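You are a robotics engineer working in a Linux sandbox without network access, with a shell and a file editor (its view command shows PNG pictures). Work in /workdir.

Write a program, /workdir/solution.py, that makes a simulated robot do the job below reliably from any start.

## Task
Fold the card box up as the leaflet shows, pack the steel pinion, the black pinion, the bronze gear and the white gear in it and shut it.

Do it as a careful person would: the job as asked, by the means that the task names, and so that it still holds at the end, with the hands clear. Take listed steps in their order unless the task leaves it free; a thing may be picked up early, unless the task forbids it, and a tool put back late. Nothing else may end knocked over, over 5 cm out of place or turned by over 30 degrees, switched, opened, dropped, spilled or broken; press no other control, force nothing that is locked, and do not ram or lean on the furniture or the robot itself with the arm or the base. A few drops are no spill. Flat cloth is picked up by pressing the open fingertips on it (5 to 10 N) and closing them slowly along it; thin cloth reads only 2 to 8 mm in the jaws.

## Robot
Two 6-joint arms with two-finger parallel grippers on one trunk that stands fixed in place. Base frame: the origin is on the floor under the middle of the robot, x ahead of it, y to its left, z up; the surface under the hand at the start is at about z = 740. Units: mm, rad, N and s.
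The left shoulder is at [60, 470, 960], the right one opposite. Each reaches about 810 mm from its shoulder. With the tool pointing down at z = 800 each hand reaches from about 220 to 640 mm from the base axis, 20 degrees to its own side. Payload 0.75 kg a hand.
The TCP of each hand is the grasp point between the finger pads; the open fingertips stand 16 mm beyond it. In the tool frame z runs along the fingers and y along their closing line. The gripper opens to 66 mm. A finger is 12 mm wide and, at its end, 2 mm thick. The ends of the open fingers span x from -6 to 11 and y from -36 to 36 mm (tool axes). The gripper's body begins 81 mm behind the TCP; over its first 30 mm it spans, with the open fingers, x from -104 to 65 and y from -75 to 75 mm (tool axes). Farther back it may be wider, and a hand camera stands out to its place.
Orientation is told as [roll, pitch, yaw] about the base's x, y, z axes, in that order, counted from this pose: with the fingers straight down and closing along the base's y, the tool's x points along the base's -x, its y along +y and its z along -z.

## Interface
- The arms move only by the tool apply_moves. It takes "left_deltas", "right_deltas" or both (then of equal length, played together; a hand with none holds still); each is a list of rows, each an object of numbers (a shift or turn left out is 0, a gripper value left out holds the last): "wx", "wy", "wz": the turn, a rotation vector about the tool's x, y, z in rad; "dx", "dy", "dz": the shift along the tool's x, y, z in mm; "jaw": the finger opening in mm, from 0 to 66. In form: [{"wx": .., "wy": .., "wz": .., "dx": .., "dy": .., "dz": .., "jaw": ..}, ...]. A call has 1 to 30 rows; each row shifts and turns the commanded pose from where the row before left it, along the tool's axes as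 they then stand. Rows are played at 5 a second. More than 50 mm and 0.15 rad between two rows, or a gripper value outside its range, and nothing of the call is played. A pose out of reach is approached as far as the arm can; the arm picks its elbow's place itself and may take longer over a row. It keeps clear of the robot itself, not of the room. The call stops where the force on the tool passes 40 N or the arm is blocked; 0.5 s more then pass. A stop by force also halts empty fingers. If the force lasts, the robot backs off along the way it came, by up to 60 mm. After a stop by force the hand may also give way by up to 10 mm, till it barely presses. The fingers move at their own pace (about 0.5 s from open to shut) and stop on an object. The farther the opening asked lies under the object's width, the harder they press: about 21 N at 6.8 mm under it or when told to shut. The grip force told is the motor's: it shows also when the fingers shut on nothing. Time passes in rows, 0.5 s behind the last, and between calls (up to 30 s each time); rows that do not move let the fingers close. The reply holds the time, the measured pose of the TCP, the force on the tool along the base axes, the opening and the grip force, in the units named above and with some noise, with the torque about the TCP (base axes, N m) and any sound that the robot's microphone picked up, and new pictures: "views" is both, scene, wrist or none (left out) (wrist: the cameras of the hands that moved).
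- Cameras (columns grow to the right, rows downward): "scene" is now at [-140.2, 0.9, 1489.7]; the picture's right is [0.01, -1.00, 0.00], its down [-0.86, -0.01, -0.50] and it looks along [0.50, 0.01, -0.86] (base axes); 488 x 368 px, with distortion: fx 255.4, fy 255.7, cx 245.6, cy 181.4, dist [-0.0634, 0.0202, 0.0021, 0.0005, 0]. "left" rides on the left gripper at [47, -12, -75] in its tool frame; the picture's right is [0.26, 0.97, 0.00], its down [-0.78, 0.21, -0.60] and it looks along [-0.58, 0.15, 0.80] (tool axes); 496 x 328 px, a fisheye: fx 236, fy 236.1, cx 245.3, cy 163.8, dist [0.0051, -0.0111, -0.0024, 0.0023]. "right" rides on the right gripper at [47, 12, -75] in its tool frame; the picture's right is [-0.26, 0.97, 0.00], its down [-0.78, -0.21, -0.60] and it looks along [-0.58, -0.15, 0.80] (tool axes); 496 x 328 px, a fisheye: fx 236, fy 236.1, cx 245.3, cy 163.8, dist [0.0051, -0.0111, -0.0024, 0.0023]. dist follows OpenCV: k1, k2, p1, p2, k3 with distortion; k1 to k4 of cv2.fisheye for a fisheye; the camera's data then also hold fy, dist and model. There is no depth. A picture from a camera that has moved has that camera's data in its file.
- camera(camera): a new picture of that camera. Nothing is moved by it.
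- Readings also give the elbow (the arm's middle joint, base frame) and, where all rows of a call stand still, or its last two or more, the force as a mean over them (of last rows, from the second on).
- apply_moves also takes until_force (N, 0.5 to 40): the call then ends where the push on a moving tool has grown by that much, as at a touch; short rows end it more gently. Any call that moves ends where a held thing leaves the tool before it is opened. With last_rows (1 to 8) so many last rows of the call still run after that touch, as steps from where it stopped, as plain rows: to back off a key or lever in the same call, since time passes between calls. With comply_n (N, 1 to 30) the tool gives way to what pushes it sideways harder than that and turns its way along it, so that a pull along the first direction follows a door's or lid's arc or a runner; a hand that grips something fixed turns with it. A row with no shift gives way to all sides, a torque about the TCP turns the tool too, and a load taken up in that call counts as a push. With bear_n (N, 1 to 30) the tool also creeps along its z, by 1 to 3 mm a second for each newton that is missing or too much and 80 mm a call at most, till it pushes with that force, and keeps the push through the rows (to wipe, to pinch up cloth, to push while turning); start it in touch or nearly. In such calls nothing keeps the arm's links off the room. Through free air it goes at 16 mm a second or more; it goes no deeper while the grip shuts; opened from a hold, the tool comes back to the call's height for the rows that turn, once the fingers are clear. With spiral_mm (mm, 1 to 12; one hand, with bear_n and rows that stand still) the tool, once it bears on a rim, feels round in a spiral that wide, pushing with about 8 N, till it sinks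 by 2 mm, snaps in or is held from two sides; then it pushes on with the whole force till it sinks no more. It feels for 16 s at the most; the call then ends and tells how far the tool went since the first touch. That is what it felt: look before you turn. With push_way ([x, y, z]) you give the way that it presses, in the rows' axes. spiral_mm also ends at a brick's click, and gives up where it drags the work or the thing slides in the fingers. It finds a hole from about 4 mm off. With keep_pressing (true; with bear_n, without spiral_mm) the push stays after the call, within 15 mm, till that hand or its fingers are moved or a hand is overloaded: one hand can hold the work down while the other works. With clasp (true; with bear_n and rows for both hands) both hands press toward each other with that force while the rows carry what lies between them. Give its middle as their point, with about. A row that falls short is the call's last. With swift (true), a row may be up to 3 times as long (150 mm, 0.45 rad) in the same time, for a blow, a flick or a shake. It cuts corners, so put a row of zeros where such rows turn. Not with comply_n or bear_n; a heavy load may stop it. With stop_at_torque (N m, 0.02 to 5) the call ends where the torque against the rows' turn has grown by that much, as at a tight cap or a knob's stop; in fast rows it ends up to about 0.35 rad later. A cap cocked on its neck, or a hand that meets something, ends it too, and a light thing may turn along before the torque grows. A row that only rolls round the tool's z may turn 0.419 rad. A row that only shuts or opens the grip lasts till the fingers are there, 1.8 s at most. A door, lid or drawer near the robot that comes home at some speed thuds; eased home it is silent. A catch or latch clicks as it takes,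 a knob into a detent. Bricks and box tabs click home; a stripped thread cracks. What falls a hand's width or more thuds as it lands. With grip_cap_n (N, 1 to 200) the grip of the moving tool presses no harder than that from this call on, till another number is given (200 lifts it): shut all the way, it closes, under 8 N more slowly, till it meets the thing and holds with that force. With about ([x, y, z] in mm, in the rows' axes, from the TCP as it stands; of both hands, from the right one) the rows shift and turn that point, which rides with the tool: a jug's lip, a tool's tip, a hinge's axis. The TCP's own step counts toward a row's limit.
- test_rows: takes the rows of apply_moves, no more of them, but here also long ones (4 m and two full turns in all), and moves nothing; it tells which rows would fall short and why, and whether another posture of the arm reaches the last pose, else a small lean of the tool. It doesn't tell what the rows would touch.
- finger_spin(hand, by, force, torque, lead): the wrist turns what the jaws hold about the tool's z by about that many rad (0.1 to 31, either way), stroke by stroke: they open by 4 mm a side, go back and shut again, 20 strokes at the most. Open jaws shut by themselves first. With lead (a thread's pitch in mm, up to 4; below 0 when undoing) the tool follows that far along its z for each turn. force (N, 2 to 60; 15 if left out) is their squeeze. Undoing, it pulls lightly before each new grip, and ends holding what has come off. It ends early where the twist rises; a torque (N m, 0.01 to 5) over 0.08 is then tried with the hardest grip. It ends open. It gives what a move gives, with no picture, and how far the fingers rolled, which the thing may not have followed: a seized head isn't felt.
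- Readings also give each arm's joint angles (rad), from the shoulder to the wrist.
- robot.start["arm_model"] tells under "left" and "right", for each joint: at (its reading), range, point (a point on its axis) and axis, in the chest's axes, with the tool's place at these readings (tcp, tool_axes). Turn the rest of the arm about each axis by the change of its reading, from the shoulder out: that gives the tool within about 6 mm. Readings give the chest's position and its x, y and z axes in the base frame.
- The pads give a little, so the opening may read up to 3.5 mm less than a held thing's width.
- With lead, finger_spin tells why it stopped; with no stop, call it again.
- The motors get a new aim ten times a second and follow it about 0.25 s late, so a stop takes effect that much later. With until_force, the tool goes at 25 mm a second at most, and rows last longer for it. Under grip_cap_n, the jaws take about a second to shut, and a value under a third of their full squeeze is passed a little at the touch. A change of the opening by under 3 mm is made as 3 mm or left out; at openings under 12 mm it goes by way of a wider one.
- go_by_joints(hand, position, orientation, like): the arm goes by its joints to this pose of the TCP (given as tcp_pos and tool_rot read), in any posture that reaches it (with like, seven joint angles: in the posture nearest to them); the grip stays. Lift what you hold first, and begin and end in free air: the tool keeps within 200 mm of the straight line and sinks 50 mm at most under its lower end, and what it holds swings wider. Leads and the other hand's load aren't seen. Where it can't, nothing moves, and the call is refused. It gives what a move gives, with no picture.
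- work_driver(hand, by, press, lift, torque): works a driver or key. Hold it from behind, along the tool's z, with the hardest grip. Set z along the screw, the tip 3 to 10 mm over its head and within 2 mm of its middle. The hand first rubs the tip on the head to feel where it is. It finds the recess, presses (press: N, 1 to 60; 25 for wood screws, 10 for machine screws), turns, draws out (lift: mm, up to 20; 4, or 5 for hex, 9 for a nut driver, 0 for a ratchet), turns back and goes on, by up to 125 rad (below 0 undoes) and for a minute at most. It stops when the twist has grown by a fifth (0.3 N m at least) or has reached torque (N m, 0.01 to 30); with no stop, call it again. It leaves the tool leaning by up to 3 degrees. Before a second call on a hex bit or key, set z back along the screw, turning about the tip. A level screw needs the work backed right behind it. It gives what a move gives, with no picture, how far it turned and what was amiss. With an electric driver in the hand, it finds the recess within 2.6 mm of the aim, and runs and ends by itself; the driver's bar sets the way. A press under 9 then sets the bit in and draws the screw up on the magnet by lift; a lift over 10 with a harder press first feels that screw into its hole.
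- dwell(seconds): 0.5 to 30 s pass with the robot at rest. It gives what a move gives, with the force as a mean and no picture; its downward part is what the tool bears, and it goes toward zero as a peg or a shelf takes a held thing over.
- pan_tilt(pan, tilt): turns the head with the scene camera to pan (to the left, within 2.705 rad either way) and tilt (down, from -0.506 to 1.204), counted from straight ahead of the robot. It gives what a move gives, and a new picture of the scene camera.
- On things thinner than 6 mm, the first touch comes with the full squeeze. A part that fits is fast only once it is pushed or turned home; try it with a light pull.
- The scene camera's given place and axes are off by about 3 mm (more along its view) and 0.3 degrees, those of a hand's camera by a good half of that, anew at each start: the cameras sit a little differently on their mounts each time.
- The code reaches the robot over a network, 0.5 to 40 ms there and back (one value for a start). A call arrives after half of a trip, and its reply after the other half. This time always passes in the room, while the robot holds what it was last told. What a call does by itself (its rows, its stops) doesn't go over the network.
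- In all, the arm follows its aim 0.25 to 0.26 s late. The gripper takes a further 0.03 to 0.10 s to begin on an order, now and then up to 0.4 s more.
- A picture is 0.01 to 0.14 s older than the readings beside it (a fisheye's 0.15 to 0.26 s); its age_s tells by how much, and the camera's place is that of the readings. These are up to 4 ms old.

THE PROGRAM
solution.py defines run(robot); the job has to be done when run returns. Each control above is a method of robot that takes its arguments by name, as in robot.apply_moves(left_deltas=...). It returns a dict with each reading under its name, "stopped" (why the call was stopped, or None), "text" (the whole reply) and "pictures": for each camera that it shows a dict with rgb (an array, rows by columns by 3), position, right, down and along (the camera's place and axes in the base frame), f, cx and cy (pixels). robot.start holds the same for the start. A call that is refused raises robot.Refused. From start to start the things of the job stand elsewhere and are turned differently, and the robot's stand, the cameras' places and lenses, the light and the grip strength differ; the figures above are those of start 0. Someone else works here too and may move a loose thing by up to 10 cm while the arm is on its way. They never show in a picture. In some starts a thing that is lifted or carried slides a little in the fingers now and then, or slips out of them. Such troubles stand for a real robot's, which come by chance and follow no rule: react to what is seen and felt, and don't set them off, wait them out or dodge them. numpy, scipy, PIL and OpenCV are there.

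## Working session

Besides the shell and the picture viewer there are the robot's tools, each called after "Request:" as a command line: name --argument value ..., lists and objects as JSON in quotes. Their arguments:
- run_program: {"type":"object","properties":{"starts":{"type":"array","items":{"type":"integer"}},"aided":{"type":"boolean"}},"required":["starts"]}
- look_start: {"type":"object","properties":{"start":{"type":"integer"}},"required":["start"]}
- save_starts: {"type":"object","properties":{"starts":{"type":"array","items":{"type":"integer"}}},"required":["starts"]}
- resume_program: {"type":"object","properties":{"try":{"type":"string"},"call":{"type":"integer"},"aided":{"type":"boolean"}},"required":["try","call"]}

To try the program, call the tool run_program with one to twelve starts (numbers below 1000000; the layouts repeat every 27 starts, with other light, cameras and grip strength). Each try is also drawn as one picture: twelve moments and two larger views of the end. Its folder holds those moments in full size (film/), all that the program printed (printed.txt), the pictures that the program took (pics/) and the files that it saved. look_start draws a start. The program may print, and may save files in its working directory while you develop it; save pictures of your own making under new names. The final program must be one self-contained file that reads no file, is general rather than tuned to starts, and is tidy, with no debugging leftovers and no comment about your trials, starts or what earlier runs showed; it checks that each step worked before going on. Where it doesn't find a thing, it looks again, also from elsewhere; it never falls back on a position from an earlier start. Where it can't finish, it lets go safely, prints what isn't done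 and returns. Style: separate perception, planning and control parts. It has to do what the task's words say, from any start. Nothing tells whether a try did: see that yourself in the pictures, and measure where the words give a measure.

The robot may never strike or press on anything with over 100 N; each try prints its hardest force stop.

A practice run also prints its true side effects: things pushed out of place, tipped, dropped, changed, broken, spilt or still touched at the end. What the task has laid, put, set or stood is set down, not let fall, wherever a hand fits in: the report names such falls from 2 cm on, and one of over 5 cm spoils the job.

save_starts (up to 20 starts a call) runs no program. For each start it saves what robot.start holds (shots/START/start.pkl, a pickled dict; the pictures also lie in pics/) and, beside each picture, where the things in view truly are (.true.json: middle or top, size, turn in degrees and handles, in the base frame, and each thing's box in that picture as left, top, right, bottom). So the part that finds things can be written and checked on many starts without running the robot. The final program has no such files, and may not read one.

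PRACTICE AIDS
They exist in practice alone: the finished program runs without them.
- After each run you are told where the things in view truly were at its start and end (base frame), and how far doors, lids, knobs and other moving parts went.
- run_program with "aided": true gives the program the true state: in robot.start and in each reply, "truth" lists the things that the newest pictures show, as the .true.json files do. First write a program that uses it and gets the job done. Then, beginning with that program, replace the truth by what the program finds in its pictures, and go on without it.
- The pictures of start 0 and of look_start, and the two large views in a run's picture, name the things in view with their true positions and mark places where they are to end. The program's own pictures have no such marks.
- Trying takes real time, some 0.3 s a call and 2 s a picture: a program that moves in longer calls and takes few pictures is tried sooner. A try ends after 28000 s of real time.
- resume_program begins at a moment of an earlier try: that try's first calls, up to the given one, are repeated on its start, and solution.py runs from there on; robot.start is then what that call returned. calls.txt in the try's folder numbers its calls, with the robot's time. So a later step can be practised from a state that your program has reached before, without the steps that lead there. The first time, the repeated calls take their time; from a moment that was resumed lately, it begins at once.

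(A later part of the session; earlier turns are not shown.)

```bash
cd /workdir && sed -n 341,640p src/e_job.py
```

```text
        self.set_down(hinge + (width + 6) * out, out, rotation, 10)
        way = box.pose[:3, :3] @ out
        rig.play({"left": [Step(frame(position=11 * way) @ holder.target, push=4 * way - 7 * EZ)]}, 30, rest=1)
        holder.settle()
        hinge = self.tip("right", out) - width * out
        rig.play({"right": [on_edge(0, 10)], "left": [Step(push=9 * way - 25 * EZ)]}, 50, rest=1)
        for rise in (2, 5, 9, 13, *np.arange(15, width - 3, 2.0)):
            rig.play({"right": [on_edge(rise)]}, 20)
            reach = self.tip("right", out) - hinge
            if np.hypot(reach @ out, reach[2]) < width - 15:
                raise Failure("the finger slipped off the edge")
            if reach[2] > width * np.sin(np.radians(upto)):
                break
        rig.wait(6)
        top = self.tip("right", out)
        hinge = top - np.sqrt(width ** 2 - reach[2] ** 2) * out - reach[2] * EZ
        clear = hinge + (width + 6) * out + reach[2] * EZ
        rig.play({"right": [finger(top, FREE), finger(clear)], "left": [Step(push=-22 * EZ)]}, 60)
        holder.settle()
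        return hinge

    def fold_side(self, side):
        """Pry a side wall up and sweep it far past upright, as the crease springs back."""
        self.bring(side)
        rig, box, out = self.rig, self.box, SIDES[side] * EX
        rotation, lean = PRYING[side]
        self.unsure = {f"{side} side": 90, f"{side} front ear": -25, f"{side} back ear": -25}

        def finger(angle, radius, push=FREE, jaw=OPEN):
            return at(box, hinge + radius * swung(out, angle)[0], rotation, out, jaw, push)

        def pressing(angle, lift, thrust):
            along, way = swung(out, angle)
            return lift * way - thrust * along

        rig.go({"right": [at(box, 60 * out + (0, -130, 100), rotation)]})
        self.hold("left", 16, leaning("left", lean), 7)
        hinge, start = 81.5 * out - 12 * EY, box.angles[f"{side} side"]
        if start < 7:
            hinge = self.pry(hinge, out, 53.5, rotation, 18)
        hinge = hinge - 18 * EY
        brace = [Step(push=6 * box.pose[:3, :3] @ out - 25 * EZ)]
        if start < 45:
            self.set_down(hinge + 56.5 * out, out, rotation, 5)
            scoop = [finger(a, 52, pressing(a, min(a / 4, 5), 12)) for a in (0, 1, 2, 3, 5, 8, 12, 16, 20, 25, 30)]
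            rig.play({"right": scoop, "left": brace}, 40, rest=1)
        else:
            rig.go({"right": [finger(60, 110), finger(start - 25, 48)], "left": brace}, 150)
        sweep = [finger(a - 2, np.interp(a, (30, 80), (52, 42)),
                        pressing(a, np.interp(a, (130, 148), (5, 10)), np.interp(a, (30, 70), (12, 0))),
                        np.interp(a, (50, 90), (OPEN, 26))) for a in (*range(40, 141, 10), 148) if a > start - 20]
        rig.play({"right": sweep}, 70, rest=1)
        for force in range(11, 26, 2):
            reach = self.tip("right", out) - hinge - self.slid("left")
            if np.degrees(np.arctan2(reach[2], reach @ out)) > SWEPT[side]:
                break
            rig.play({"right": [finger(152, 42, pressing(152, force, 0), 26)]}, 70)
        rig.arms["right"].settle()
        rig.wait(8, right=box.pose[:3, :3] @ pressing(152, 9, 0))
        back = [finger(a, 44, FREE, np.interp(a, (80, 125), (50, 26))) for a in (135, 120, 105, 90, 78)]
        rig.play({"right": back + [finger(82, 87, jaw=50)]})

    def open_ears(self, end):
        return [side for side in SIDES if self.box.angles[f"{side} {end} ear"] < 72]

    def twist(self, hand, grip, start, most, rest, seconds=6):
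        """With the open fingers astride a panel, grip it, bend it from `start` to `most`, let
        the crease set, ease it back to where it will rest and open the fingers."""
        rig = self.rig
        rig.play({hand: [Step(jaw=0)]}, rest=3)
        if rig.arms[hand].opening < 1:
            raise Failure("no card is in the fingers")
        try:
            rig.play({hand: [grip(a, 0, 4) for a in np.linspace(start, most, 15)[1:]]}, rest=1)
            rig.wait(seconds)
            for angle in np.linspace(most, rest, 5)[1:]:
                rig.play({hand: [grip(angle, 0, 0)]}, 200)
        finally:
            rig.play({hand: [grip(rest, 26, 0)]}, rest=1)

    def fold_ears(self, end):
        self.bring(end)
        rig, box, away = self.rig, self.box, ENDS[end]
        hand, holder = HANDS[::away]
        self.hold(holder, -38 * away, leaning(holder, 26), 26)
        for side in self.open_ears(end):
            def grip(angle, jaw, force=0.0, high=30):
                return ear_grip(box, side, end, angle, jaw, high, force)

            ear = f"{side} {end} ear"
            start, self.unsure[ear] = box.angles[ear], 50
            rig.go({hand: [at(box, (30 * SIDES[side], 140 * away, 100), attitude(0))]})
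            rig.go({hand: [grip(start, 58, high=90), grip(start, 58, high=62)]}, 200, 3)
            rig.play({hand: [grip(start, 58), grip(max(start, 10), 20)]}, 100)
            self.twist(hand, grip, max(start, 10), 146, 88)
            self.unsure[ear] = 87
            rig.play({hand: [grip(88, 26, high=90)]})

    # Leaflet steps 4 and 5: front wall and inner wall

    def raise_front(self):
        self.bring("back")
        rig, box, out = self.rig, self.box, -EY
        self.unsure = {"front": 45, "rim": 8, "inner": 8}

        def finger(angle, radius, lean, jaw=40):
            return at(box, hinge + radius * swung(out, angle)[0], attitude(0, -10, lean), out, jaw, FREE)

        self.hold("left", 20, leaning("left", 26), 7)
        hinge, rotation = 81.5 * out, attitude(15, -13, 10)
        if sum(box.angles[name] for name in self.unsure) < 12:
            hinge = self.pry(138 * out, out, 55, rotation, 36) - 56.5 * out
        self.set_down(hinge + 127 * out, out, rotation, 5)
        rig.play({"right": [finger(3, 128, 12, OPEN), finger(1.5, 126, 35)]}, 120)
        rig.play({"right": [finger(a, r, 35) for a, r in ((1, 106), (5, 98), (14, 92), (25, 88))]}, 40, rest=1)
        rig.play({"right": [finger(a, 86, np.interp(a, (40, 100), (35, 24))) for a in range(35, 106, 10)]}, 80, rest=1)
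        rig.wait(5)
        rig.play({"right": [finger(a, 86, 24) for a in (90, 75, 60)] + [finger(68, 135, 20)]}, 120)

    def roll_front(self):
        """Roll the inner wall over the ears with one finger and draw it against them."""
        rig, box = self.rig, self.box
        front, bent = box.angles["front"], box.angles["rim"] + box.angles["inner"]

        def finger(y, z, lean, side=EY, push=None):
            return at(box, (0, y, z), attitude(0, -5, lean), side, OPEN, push)

        self.hold("left", 20, leaning("left", 26), 27)
        if bent < 60:
            rig.go({"right": [roll_finger(box, front - 5, 15, radius, 22, 0, back=15) for radius in (90, 22)]}, 200)
            way = [roll_finger(box, front + 2, max(23, bent), 22, 22, 0)]
        else:
            rig.go({"right": [finger(-175, 90, 45, -EY), finger(-175, 22, 45, -EY)]}, 200)
            way = [finger(-120, 22, 45, -EY), finger(-84, 30, 45, -EY)]
            way += [over_rim(box, bend) for bend in np.linspace(min(bent, 120), 130, 5)]
            bent = 130
        way += [roll_finger(box, *step) for step in ROLL if step[1] > bent]
        rig.play({"right": way, "left": [Step(push=box.pose[:3, :3] @ (0, -6, -27))]}, 50, rest=1)
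        pull = [finger(y, 10, lean, push=(0, -force, lift)) for y, lean, force, lift in PULL]
        brace = [Step(push=box.pose[:3, :3] @ (0, 0.6 * force, -27)) for _, _, force, _ in PULL]
        rig.play({"right": pull, "left": brace}, 40, together=True)
        rig.play({"right": [finger(-48, 14, 10), finger(-30, 70, 20), finger(-50, 120, 20)]}, 120)

    def lock_front(self):
        """Roll the wall over and at once press on its top, so that the tabs click into their slots."""
        rig, box, rotation = self.rig, self.box, attitude(-90, -5, -3)
        self.unsure = {"front": 90, "rim": 90, "inner": 90}
        if box.angles["front"] < 80:
            self.presses = rig.clicks = 0
            self.roll_front()
        else:
            self.approach({"right": [at(box, (0, -78, 100), rotation, jaw=20)]})
        rig.go({"right": [at(box, (0, -78, z), rotation, jaw=20) for z in (90, 66)]}, within=2)
        rig.touch({"right": [at(box, (0, -78, 60), rotation)]})
        for force in (12, 18, 24):
            rig.play({"right": [Step(push=-force * EZ)]}, 40, rest=2)
        self.presses += 1

    def is_locked(self):
        """The wall stands, and its tabs were heard or it has stood three presses."""
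        return self.box.angles["front"] > 80 and self.presses >= (1 if self.rig.clicks >= 2 else 3)

    # Leaflet steps 6 and 7: back wall, wings and flap

    def slide_tray(self):
        """Grip the locked front wall and slide the tray to where the lid is worked on; gives
        the hand's pose in the box frame."""
        rig, box, rotation = self.rig, self.box, attitude(0, -5)
        self.approach({"right": [at(box, (0, -78, 100), rotation, jaw=40)]})
        rig.go({"right": [at(box, (0, -78, 30), rotation)]}, within=2)
        rig.play({"right": [Step(jaw=0)]}, rest=3)
        if rig.arms["right"].opening < 3:
            raise Failure("the front wall is not in the fingers")
        grip = np.linalg.inv(box.pose) @ rig.arms["right"].target
        self.box = Box(WORK["lid"], box.angles)
        rig.play({"right": [self.box.pose @ grip]}, 60)
        return grip

    def fetch(self):
        """Slide the tray back if it has strayed."""
        shift, swing = distance(self.box.pose, Box(WORK["lid"]).pose)
        if shift > 30 or swing > 0.14:
            self.slide_tray()
            self.let_go()
            self.look()

    def raise_back(self):
        """Tip the tray by its front wall so that the lid leaves the table, and lift the lid."""
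        grip = self.slide_tray()
        rig, box = self.rig, self.box
        self.unsure = {"back": 40, "lid": 8, "flap": 0}

        def tipped(angle):
            edge, swing = vec(0, -83, 0), turn(EX * np.radians(angle))
            return box.pose @ frame(swing, edge - swing @ edge) @ grip

        def under(y, z):
            return at(box, (0, y, z), attitude(0, -10, -35), EY, OPEN)

        rig.go({"left": [under(350, 90), under(350, 10)]}, within=2)
        rig.play({"right": [tipped(5), tipped(10)]}, 50, rest=2)
        rig.play({"left": [under(305, 10)]}, 80, rest=1)
        rig.play({"right": [tipped(5), Step(tipped(0), push=-15 * EZ)]}, 50, rest=1)
        way = [lid_carry(box, back, min(0.7 * back, 18)) for back in (6, 10, 15, 22, *range(30, 91, 10))]
        rig.play({"left": way + [lid_carry(box, 90, 22)]}, 120, rest=1)
        rig.wait(6)
        rig.play({"left": [lid_carry(box, *angles) for angles in ((80, 18), (65, 12), (52, 8))]}, 120, rest=1)
        rig.go({"left": [frame(position=70 * EZ) @ rig.arms["left"].target]})

    def fold_wing(self, side):
        self.fetch()
        rig, box = self.rig, self.box
        self.unsure = {f"{side} wing": 89, "flap": -15, "back": box.angles["back"], "lid": box.angles["lid"]}
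        start = box.angles[f"{side} wing"]
        self.hold("right", 10, leaning("right", 26), 28)
        rig.go({"left": [wing_grip(box, side, start, 50, 215), wing_grip(box, side, start, 50)]}, 200, 3)
        self.twist("left", lambda angle, jaw, _: wing_grip(box, side, angle, jaw), start, 154, 90, 12)
        rig.play({"left": [wing_grip(box, side, 90, 26, 215)]})

    def fold_flap(self):
        self.fetch()
        rig, box = self.rig, self.box
        self.unsure = {"flap": 61, "back": box.angles["back"], "lid": box.angles["lid"]}
        start = box.angles["flap"]
        self.hold("right", 10, leaning("right", 26), 28)
        rig.go({"left": [flap_grip(box, start + 15, 50, 85), flap_grip(box, start, 50)]}, 200, 3)
        self.twist("left", lambda angle, jaw, _: flap_grip(box, angle, jaw), start, 110, 64)
        rig.play({"left": [flap_grip(box, 64, 30, 85), at(box, (0, 300, 240), attitude(0, -5, -30))]})

    # Leaflet step 8: the lid

    def is_shut(self):
        angles = self.box.angles
        tucked = min(angles[name] for name in ("flap", "near wing", "far wing")) > 65
        return tucked and angles["back"] > 82 and angles["back"] + angles["lid"] > 175

    def lower_lid(self):
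        """Set the back wall upright, against the right hand as a stop, and only then bend the
        lid down, or its wings would jam on the ears. The left hand keeps it there."""
        rig, box = self.rig, self.box
        back, lid = box.angles["back"], box.angles["lid"]

        def stop(y, z):
            return at(box, (0, y, z), attitude(0, -5, 45), EY, 0, FREE)

        if lid < 18:
            near = [behind_lid(box, back, lid, 200, 35), behind_lid(box, back, lid, 135, 20)]
            rise = [behind_lid(box, *way) for way in np.linspace((back, lid, 135), (88, lid + 12, 44), 8)]
        else:
            near = [behind_wall(box, back, 80), behind_wall(box, back, 25)]
            rise = [behind_wall(box, angle) for angle in np.linspace(back, 88, 5)] + [over_hinge(box, min(lid, 55) - 4)]
        self.approach({"right": [stop(-115, 80)], "left": near[:1]}, 200)
        rig.go({"right": [stop(-95, 42), stop(-83, 42)], "left": near[1:]}, 200, 2)
        rig.play({"left": rise}, 70, rest=1)
        for angle in np.linspace(np.clip(lid + 6, 40, 55), 59, 4):
            rig.play({"left": [over_hinge(box, angle)], "right": [Step(push=7 * EY)]}, 40, rest=1)
            if distance(rig.arms["left"].pose, rig.arms["left"].target)[0] > 11:
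                raise Failure("a wing has caught on a side wall")
        rig.play({"left": [Step(push=FREE)], "right": [Step(push=FREE), stop(-125, 70)]}, 100)

    def tuck_flap(self):
        """Bend the flap well under the lid and lower it past the inner wall's edge."""
        rig, box = self.rig, self.box
        flap = min(box.angles["flap"], 75)
        rig.go({"right": [at(box, (0, -120, 170), attitude(0, -5, 10)), over_flap(box, 63, flap, 25),
                          over_flap(box, 63, flap, 6)]}, 200, 3)
        rig.play({"right": [over_flap(box, 64, max(flap, 65))]}, 40, rest=1)
        rig.play({"right": [over_flap(box, 64, angle, push=6 * EY) for angle in (80, 95, 108, 118)]}, 40, rest=2)
        rig.play({"right": [over_flap(box, *angles, push=6 * EY) for angles in ((72, 118), (78, 114))]}, 40, rest=2)
        rig.play({"right": [on_lid(box, 78, 22), on_lid(box, 82)]}, 40)

    def shut(self):
        self.fetch()
        rig, angles = self.rig, self.box.angles
        self.unsure = {"back": 89, "lid": 91, "flap": 87, "near wing": 88, "far wing": 88}
        ajar = angles["back"] + angles["lid"] > 167
        if ajar:
            self.approach({"right": [on_lid(self.box, 68)]})
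        else:
            self.lower_lid()
            self.tuck_flap()
        rig.play({"right": [on_lid(self.box, 90.5 if ajar else 90)]}, 40, rest=2)
        rig.wait(6)
        if not ajar:
            rig.go({"left": [frame(position=(0, 60, 50)) @ rig.arms["left"].target]})


def run(robot):
    job = Job(robot)
    try:
        job.do()
        print("The box is folded, packed and shut.")
    except (Failure, Hopeless, robot.Refused) as problem:
        print(f"Not done: {job.doing} and all that follows it ({problem}).")
        job.give_up()
```

```bash
cd /workdir && awk 'length>110 {print FILENAME":"FNR": "length}' src/*.py | wc -l; awk 'length>118 {print FILENAME":"FNR": "length}' src/*.py; cat dev/full.py; cat dev/dbg.py; cat dev/dry.py | head -80; python -m pyflakes --version
```

```text
19
src/e_job.py:27: 119
src/e_job.py:457: 119
src/e_job.py:592: 120

# ---- dev helpers
import pickle, json, os, time, sys, traceback
np.set_printoptions(precision=1, suppress=True, linewidth=200)
TRUE_NAMES={'front':'front wall','rim':'wall top','inner':'inner wall','back':'back wall','lid':'lid','flap':'lid flap','far side':'right side','near side':'left side','far wing':'right lid wing','near wing':'left lid wing','far back ear':'right back ear','near back ear':'left back ear','far front ear':'right front ear','near front ear':'left front ear'}
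SHORT={'front':'Fr','rim':'Rim','inner':'In','back':'Bk','lid':'Lid','flap':'Fl','far side':'fS','near side':'nS','far wing':'fW','near wing':'nW','far back ear':'fB','near back ear':'nB','far front ear':'fF','near front ear':'nF'}
GEARS=('steel pinion','black pinion','bronze gear','white gear')
DRY=False
def ints(v): return '('+','.join('%.0f'%x for x in v).replace('-0,','0,').replace('-0)','0)')+')'
class Spy:
    """counts calls, keeps the truth, writes log.txt"""
    def __init__(s, robot, n=0):
        s.r=robot; s.n=n; s.start=robot.start; s.Refused=robot.Refused; s.truth={}; s.fresh=set(); s.note(robot.start); s.job=None
        s.f=open('log.txt','w'); s.last={}; s.pics=0; s.joints=[]; s.gauge=np.eye(4)
    def log(s,*a): print(*a,file=s.f,flush=True)
    def note(s, r):
        s.t=r.get('t',getattr(s,'t',0))
        if 'truth' in r:
            s.fresh=set()
            for t in r['truth']: s.truth[t['name']]=t; s.fresh.add(t['name'])
    def where(s):
        f=sys._getframe(2); o=[]
        while f:
            if isinstance(f.f_locals.get('self'),Job) and f.f_code.co_name not in('attempt','do','fold','<lambda>'): o.append('%s:%d'%(f.f_code.co_name,f.f_lineno))
            f=f.f_back
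        return '<'.join(o[:2])
    def true_box(s):
        return s.gauge@table_frame(*s.place())
    def __getattr__(s, name):
        f=getattr(s.r,name)
        def g(**k):
            w=s.where(); r=f(**k); s.n+=1; s.note(r); job=s.job
            extra=[l for l in r['text'].split('\n') if not l.startswith(('t:','left_','right_','chest','head','truth','stops so far','left joints allow','right joints allow'))] if name!='camera' else []
            if name=='camera': s.pics+=1; name_='pic %s'%k['camera']
            else: name_=name if name!='apply_moves' else ''
            o='#%d %s %s'%(s.n,w,name_)
            P=s.true_box() if 'card box' in s.truth else job.box.pose if job.box is not None else np.eye(4)
            for h in HANDS:
                a=job.rig.arms[h]
                if h+'_deltas' in k or (name=='dwell' and a.pose[2,3]<TABLE+160):
                    q=inverse(h,read_pose(r,h)); inv=np.linalg.inv(P); t=apply(inv@forward(h,q,a.flaws),(TIP_X,0,TIP)); g=apply(inv@a.target,(TIP_X,0,TIP))
                    o+=' %s%s e%s F%s j%.0f'%(h[0].upper(),ints(t),ints(t-g),ints(r[h+'_ft_force']),r[h+'_opening'])
                    s.joints.append(dict(n=s.n,hand=h,name=name,where=w,q=q,before=a.q.copy(),cmd=inverse(h,a.aim),goal=a.goal.copy(),lead=a.lead.copy(),bias=a.bias.copy(),push=a.push.copy(),rows=len(k.get(h+'_deltas',[])),force=r[h+'_ft_force']))
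            print(o,s.changes(),' | '.join(extra)[:130],file=s.f,flush=True)
            return r
        return g
    def angles(s):
        return {k:s.truth['card box '+v]['now'] for k,v in TRUE_NAMES.items() if 'card box '+v in s.truth}
    def place(s):
        t=s.truth['card box']; c=np.array(t['centre'][:2]); yaw=np.radians(t['yaw'])
        A=[(0,0)];B=[c]
        for n,p in (('front wall',(0,-81.5)),('back wall',(0,81.5)),('left side',(-81.5,0)),('right side',(81.5,0))):
            if 'card box '+n in s.fresh: A.append(p); B.append(s.truth['card box '+n]['pivot'][:2])
        if len(A)>2:
            A=np.array(A,float);B=np.array(B,float);a,b=A-A.mean(0),B-B.mean(0); yaw=np.arctan2((a[:,0]*b[:,1]-a[:,1]*b[:,0]).sum(),(a*b).sum())
            c=B.mean(0)-turn(EZ*yaw)[:2,:2]@A.mean(0)
        return vec(*c,yaw)
    def state(s):
        if 'card box' not in s.truth: return {}
        t=s.truth['card box']; p=s.place()
        o={'box':(p[0],p[1],np.degrees(p[2]),t.get('tilt',0))}
        o.update({SHORT[k]:(v,) for k,v in s.angles().items()})
        o.update({g[:2]:(*s.truth[g]['centre'],s.truth[g].get('tilt',0)) for g in GEARS if g in s.truth})
        return o
    def changes(s):
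        o=[]
        for k,v in s.state().items():
            if k not in s.last or np.abs(np.subtract(v,s.last[k])).max()>=1.5: s.last[k]=v; o.append(k+(ints(v) if len(v)>1 else '=%.0f'%v))
        return ' '.join(o)
class Traced(Job):
    def __init__(s,robot):
        super().__init__(robot); robot.job=s; s.spy=robot; s.counts={}
    def save(s,name):
        d={k:v for k,v in s.__dict__.items() if k not in('rig','spy','scene','box','counts')}
        pickle.dump(dict(n=s.spy.n,job=d,box=(s.box.place,s.box.angles),arms={h:dict(a.__dict__) for h,a in s.rig.arms.items()},
            rig={k:v for k,v in s.rig.__dict__.items() if k not in('robot','arms','reply') and not callable(v)},truth=s.spy.truth,gauge=s.spy.gauge),open('state_%03d.pkl'%s.spy.n,'wb'))
        s.spy.log('== %d t%.0f %s'%(s.spy.n,s.spy.t,name))
    def load(s,st):
        s.__dict__.update(st['job']); s.box=Box(*st['box']); s.rig.__dict__.update(st['rig']); s.spy.truth={**st['truth'],**s.spy.truth}; s.spy.gauge=st['gauge']
        for h,a in s.rig.arms.items(): a.anchored=True; a.__dict__.update(st['arms'][h])
        [s.__dict__.setdefault(k,v) for k,v in (('packed',[]),('fallen',[]),('presses',0))]
    def attempt(s,name,action,done,*a,**k):
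        def traced():
            s.save(name); s.counts[name]=s.counts.get(name,0)+1
            if name==STOP_AT or s.counts[name]>(MOST+5 if 'gears' in name else MOST): raise KeyboardInterrupt
            try: action()
            except Failure as e: s.spy.log('!! ',e); raise
        super().attempt(name,traced,done,*a,**k)
    def look(s,unsure=None):
        before=s.box; shots=[]; pic=s.rig.picture; err=None
        s.rig.picture=lambda *a,**k:(shots.append(pic(*a,**k)),seen.update({n:s.spy.truth[n] for n in s.spy.fresh}),shots[-1])[2]; seen={}
        try: super().look(unsure)
        except Hopeless as e: err=e
        finally: del s.rig.picture
        true=s.spy.angles(); fresh={k:v for k,v in true.items() if 'card box '+TRUE_NAMES[k] in seen}; b=s.box; o='   LOOK (%.0f,%.0f,%.1f)'%(*b.place[:2],np.degrees(b.place[2])); place=None
        if true:
            if (s.spy.gauge==np.eye(4)).all(): s.spy.gauge=b.pose@np.linalg.inv(table_frame(*s.spy.place())); o+=' gauge%s'%ints(10*(b.place-s.spy.place())*(1,1,57))
            T=s.spy.true_box(); place=vec(*T[:2,3],np.arctan2(T[1,0],T[0,0])); d=b.place-place; o+=' err(%.1f,%.1f,%.1f)'%(*d[:2],np.degrees(d[2]))
        s.spy.log(o,' '.join('%s=%.0f%s'%(SHORT[k],v,'[%+.0f%s]'%(v-true[k],'' if k in fresh else '?') if k in true and abs(v-true[k])>3 else '') for k,v in b.angles.items() if abs(v)>0.5 or abs(true.get(k,0))>3),err or '')
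        gears={g:apply(s.spy.gauge,s.spy.truth[g]['centre']) for g in GEARS if g in s.spy.truth}
        pickle.dump(dict(views=[{k:v for k,v in x.__dict__.items() if k in('pose','focal','centre','dist','fisheye','rgb','name','q','given')} for x in shots],gains=s.rig.gains,before=(before.place,before.angles),unsure=unsure,place=place,true=true,fresh=list(fresh),gears=gears,doing=s.doing),open('look_%03d.pkl'%s.spy.n,'wb'))
        if USE_TRUTH: s.box=Box(place if np.abs(d*(1,1,100)).max()>3 else b.place,{**before.angles,**(unsure or {}),**fresh})
        elif err: raise err
USE_TRUTH=False
STOP_AT=None; MOST=3
def script(job):
    if STATE: job.look(); job.fold(); job.pack(); job.close()
    else: job.do()
def run(robot):
    st=min([pickle.load(open(f,'rb')) for f in STATE],key=lambda st:sum(np.abs(st['arms'][h]['q']-inverse(h,read_pose(robot.start,h))).sum() for h in HANDS)) if STATE else None
    spy=Spy(robot,st['n'] if st else 0); job=Traced(spy); t0=time.time()
    if st: job.load(st)
    try: script(job); print('DONE')
    except KeyboardInterrupt: print('stopped at',job.doing)
    except (Failure,Hopeless,robot.Refused) as e: print('Not done:',job.doing,e); job.give_up()
    except Exception: print(traceback.format_exc()[-500:].replace('^',''))
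    spy.log('end'); pickle.dump(spy.joints,open('joints.pkl','wb'))
    try: job.save('end')
    except Exception as e: print('no end state',repr(e)[:80])
    print('calls',spy.n,'pics',spy.pics,'t %.0f real %.0f'%(spy.t,time.time()-t0),{k.split(' ',1)[1]:v for k,v in job.counts.items() if v>1})

def hand_cloud(jaw):
    P=[]
    def box(x0,x1,y0,y1,z0,z1,s=8):
        g=[np.linspace(a,b,max(2,int(abs(b-a)/s)+1)) for a,b in((x0,x1),(y0,y1),(z0,z1))]
        G=np.stack(np.meshgrid(*g,indexing='ij'),-1); m=np.zeros(G.shape[:3],bool); m[[0,-1]]=1; m[:,[0,-1]]=1; m[:,:,[0,-1]]=1; P.append(G[m])
    for z in np.linspace(16,-75,24):
        x0=np.interp(-z,[-16,52],[0,-30]); x1=np.interp(-z,[-16,52],[9,28]); yi=np.interp(-z,[-16,55],[0,5]); yo=np.interp(-z,[-16,30,55],[2,21,25])
        for s in (1,-1): box(x0,x1,s*(jaw/2+yi),s*(jaw/2+yo),z,z,6)
    box(-30,20,-76,76,-75,-125); box(-104,-45,-25,25,-88,-132); box(38,62,-25,25,-71,-92); box(-35,35,-35,35,-125,-230); box(-70,-30,-20,20,-110,-140)
    return np.vstack(P)
# offline kinematic dry run: python3 dev/dry.py [filter] [x y yaw]
import sys,glob,pickle,functools
exec(''.join(open(f).read() for f in sorted(glob.glob('/workdir/src/*.py')))); exec(open('/workdir/dev/dbg.py').read())
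DRY=True; STATE=None; hand_cloud=functools.lru_cache(None)(hand_cloud)
ONLY=sys.argv[1] if len(sys.argv)>1 else ''
def arm_cloud(h,q,jaw):
    T=forward(h,q); C=hand_cloud(round(jaw/4)*4); P=apply(T,C); w=T[:3,3]-200*T[:3,2]
    r=turn(EZ*-side_of(h)*q[0])@turn(EY*q[1]); e=shoulder(h)+r@vec(59.5,0,300)
    u=unit(e-w); a=unit(np.cross(u,EZ)); b=np.cross(u,a); s=np.arange(0,300,15)[:,None,None]; t=(np.arange(8)*np.pi/4)[None,:,None]
    F=(w+u*s+32*(a*np.cos(t)+b*np.sin(t))).reshape(-1,3)
    return np.vstack([P,F]),np.r_[C[:,2],np.full(len(F),-300)]
def panel_gap(box,P):
    out={}; Fr=box.panel_frames()
    for n,(_,_,_,o) in PANELS.items():
        L=apply(np.linalg.inv(box.pose@Fr[n]),P); o=np.array(o); lo,hi=np.r_[o.min(0),0],np.r_[o.max(0),CARD]
        out[n]=np.linalg.norm(np.maximum(0,np.maximum(lo-L,L-hi)),axis=1)
    return out
class DryRig(Rig):
    def __init__(s):
        super().__init__(type('R',(),dict(start=pickle.load(open('/workdir/shots/0/start.pkl','rb')),n=0))()); s.time=0; s.calls=0
        for a in s.arms.values():
            def aim_for(q,push,a=a,f=a.aim_for):
                r=f(q,push); a.q=q.copy(); a.trace=getattr(a,'trace',[])+[q.copy()]; return r
            a.aim_for=aim_for
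    def _send(s,rows):
        n=max(len(getattr(s.arms[h],'trace',[])) for h in rows); m=len(next(iter(rows.values()))); s.time+=m/5+0.6; s.calls+=1
        log=[{h:((a.trace[k],rows[h][min(m-1,k*m//n)]['jaw']) if h in rows else (a.q,a.jaw)) for h,a in s.arms.items()} for k in range(n)]
        for h in rows:
            if not all(0<=r['jaw']<=66 for r in rows[h]) or len(rows[h])>30: print('BAD ROWS',len(rows[h]),max(r['jaw'] for r in rows[h]))
        for a in s.arms.values(): a.trace=[]; a.opening=max(a.jaw,20 if s.gear else 0)
        s.reply=dict(stopped=None,text='')
        f=sys._getframe(1); o=[]
        while f:
            if isinstance(f.f_locals.get('self'),Job) and f.f_code.co_name not in('attempt','do','fold','<lambda>'): o.append('%s:%d'%(f.f_code.co_name,f.f_lineno))
            f=f.f_back
        if o and o[0].startswith(('twist','slide_tray')):
            for h in rows: s.arms[h].opening=max(s.arms[h].opening,3.5)
        if ONLY not in s.job.doing: return
        box=s.job.shown or s.job.box
        hh=pl=tb=999; reach=0; near={}; q4=[9,0]; roll=0; leaf=0
        for row in log:
            C={h:arm_cloud(h,*row[h]) for h in HANDS}
            hh=min(hh,cKDTree(C['left'][0]).query(C['right'][0],distance_upper_bound=60)[0].min())
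            for h in rows:
                P,z=C[h]
                pl=min(pl,np.maximum(P[:,0]-165,P[:,2]-845).min()); tb=min(tb,P[z<-30,2].min()-740); q=row[h][0]
                T=forward(h,q); reach=max(reach,stretch(h,T)); q4=[min(q4[0],q[4]),max(q4[1],q[4])]; roll=max(roll,abs(q[3]),abs(q[5])); leaf=max(leaf,P[:,0].max())
                for n,d in panel_gap(box,P).items():
                    for part,m in (('t',z>-20),('B',z<=-20)):
                        if d[m].min()<(4 if part=='t' else 10): k=h[0]+part+':'+SHORT.get(n,n); near[k]=min(near.get(k,99),d[m].min())
        bad=[t for t,c in (('hands %.0f'%hh,hh<25),('plate %.0f'%pl,pl<15),('table %.0f'%tb,tb<12),('reach %.0f'%reach,reach>585),('q4 %.2f-%.2f'%tuple(q4),q4[0]<.4 or q4[1]>2.1),('roll %.2f'%roll,roll>2.8),('xmax %.0f'%leaf,leaf>620)) if c]
        if bad or near: print('  ','<'.join(o[:2]),' '.join(bad),'|',' '.join('%s=%.0f'%kv for kv in near.items()))
    gear=False
    def wait(s,t,**k): s.time+=t
    def anchor(s,h): pass
    def turn_head(s,*a): pass
    def picture(s,n,path=None):
        if path: s.play({n:path},300,rest=3)
class DryJob(Job):
    def __init__(s): 
        Job.__init__(s,type('R',(),dict(start=pickle.load(open('/workdir/shots/0/start.pkl','rb'))))()); s.spy=type('S',(),dict(log=lambda *a:0))(); s.rig=DryRig(); s.rig.job=s; s.shown=None
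    def attempt(s,name,action,done,*a):
        outer=s.doing; s.doing=name; s.unsure={}; print(name,'t %.0f calls %d'%(s.rig.time,s.rig.calls))
        try: action()
        except Failure as e: print('FAILURE',e)
        s.shown=s.box.folded(s.unsure); s.let_go(); s.look(s.unsure); s.shown=None; s.doing=outer
    def look(s,unsure=None):
        s.box=s.box.folded(unsure or {})
        if any('side' in n or 'ear' in n for n in unsure or {}): s.inspect((0,70*(1 if s.box.place[1]>0 else -1),0))
        elif max((unsure or {}).get('front',0),(unsure or {}).get('lid',0))>80: s.inspect((60,-80,50),25)
    def clear_gears(s): pass
    def approach(s,p,v=250): s.rig.go(p,v)
if __name__=='__main__':
    J=DryJob(); J.box=Box((float(sys.argv[2]),float(sys.argv[3]),np.radians(float(sys.argv[4]))) if len(sys.argv)>2 else (381,28,0))
    J.doing='survey'; J.rig.go({h:[home(h)] for h in HANDS})
    for h in HANDS:
        for p in survey_poses(h,J.box): J.rig.go({h:[p]},300)
        J.rig.go({h:[home(h)]},300)
    J.fold()
    for g in ((540,400),(500,-420),(540,330),(550,-330)):
python3.13: No module named pyflakes
```

```bash
cd /workdir && awk 'length>108 {print FILENAME":"FNR": "$0}' src/*.py
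```

```text
src/b_perception.py:41:     for corners in np.split(np.round(pixels * 8).astype(np.int32), np.flatnonzero(np.diff(FACE[chosen])) + 1):
src/b_perception.py:93:         """Disregard things of the card's colour that do not join the box, such as the leaflet's drawings."""
src/b_perception.py:213:     values, agree = adjust(views, lambda x: [(changed(x), view.pose) for view in views], spread, (8, 5, 3, 2))
src/b_perception.py:223:         box = search_creases(views, Box(fit_box(views[:1], box, hoped)[0].place, box.angles), ranges, likely)
src/b_perception.py:226:     ranges = {name: (min(before.angles[name] - 4, angle - 20, angle / 2), max(before.angles[name] + 4, angle + 20))
src/c_control.py:56:             ideal = pose @ np.linalg.inv(forward(self.hand, q, self.flaws)) @ forward(self.hand, q + self.flaws[:6])
src/d_plan.py:270:     return astride(box, on(box, angles, "lid", (0, 179.6, 0)), on(box, angles, "back", (0, 121.5, 0)), -8 * EY)
src/d_plan.py:276:     return astride(box, on(box, angles, "lid", (0, 250.6, -gap)), on(box, angles, "flap", (0, 315.4, -gap)), push)
src/e_job.py:27:             self.attempt(f"folding the {side} side up", lambda: self.fold_side(side), self.over(f"{side} side", 84), 6)
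src/e_job.py:29:             self.attempt(f"folding the {end} ears in", lambda: self.fold_ears(end), lambda: not self.open_ears(end))
src/e_job.py:34:             self.attempt(f"folding the {side} wing", lambda: self.fold_wing(side), self.over(f"{side} wing", 76))
src/e_job.py:206:         rig.play({hand: [Step(push=FREE), frame(position=30 * EZ) @ rig.arms[hand].target] for hand in HANDS})
src/e_job.py:252:                 gaps = [np.linalg.norm(vec(*point, TABLE + DISC + height) - arm.pose[:3, 3]) for point, height in way]
src/e_job.py:271:         self.attempt("setting the gears aside", lambda: self.park(in_the_way()[0]), lambda: not in_the_way(), 12)
src/e_job.py:311:             slot = free_slot(sorted(SLOTS["right"], key=lambda slot: np.linalg.norm(slot - local)), self.packed)
src/e_job.py:344:         rig.play({"left": [Step(frame(position=11 * way) @ holder.target, push=4 * way - 7 * EZ)]}, 30, rest=1)
src/e_job.py:386:             scoop = [finger(a, 52, pressing(a, min(a / 4, 5), 12)) for a in (0, 1, 2, 3, 5, 8, 12, 16, 20, 25, 30)]
src/e_job.py:392:                         np.interp(a, (50, 90), (OPEN, 26))) for a in (*range(40, 141, 10), 148) if a > start - 20]
src/e_job.py:456:         rig.play({"right": [finger(a, r, 35) for a, r in ((1, 106), (5, 98), (14, 92), (25, 88))]}, 40, rest=1)
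src/e_job.py:457:         rig.play({"right": [finger(a, 86, np.interp(a, (40, 100), (35, 24))) for a in range(35, 106, 10)]}, 80, rest=1)
src/e_job.py:471:             rig.go({"right": [roll_finger(box, front - 5, 15, radius, 22, 0, back=15) for radius in (90, 22)]}, 200)
src/e_job.py:548:         rig.play({"left": [lid_carry(box, *angles) for angles in ((80, 18), (65, 12), (52, 8))]}, 120, rest=1)
src/e_job.py:554:         self.unsure = {f"{side} wing": 89, "flap": -15, "back": box.angles["back"], "lid": box.angles["lid"]}
src/e_job.py:592:             rise = [behind_wall(box, angle) for angle in np.linspace(back, 88, 5)] + [over_hinge(box, min(lid, 55) - 4)]
src/e_job.py:609:         rig.play({"right": [over_flap(box, 64, angle, push=6 * EY) for angle in (80, 95, 108, 118)]}, 40, rest=2)
src/e_job.py:610:         rig.play({"right": [over_flap(box, *angles, push=6 * EY) for angles in ((72, 118), (78, 114))]}, 40, rest=2)
```

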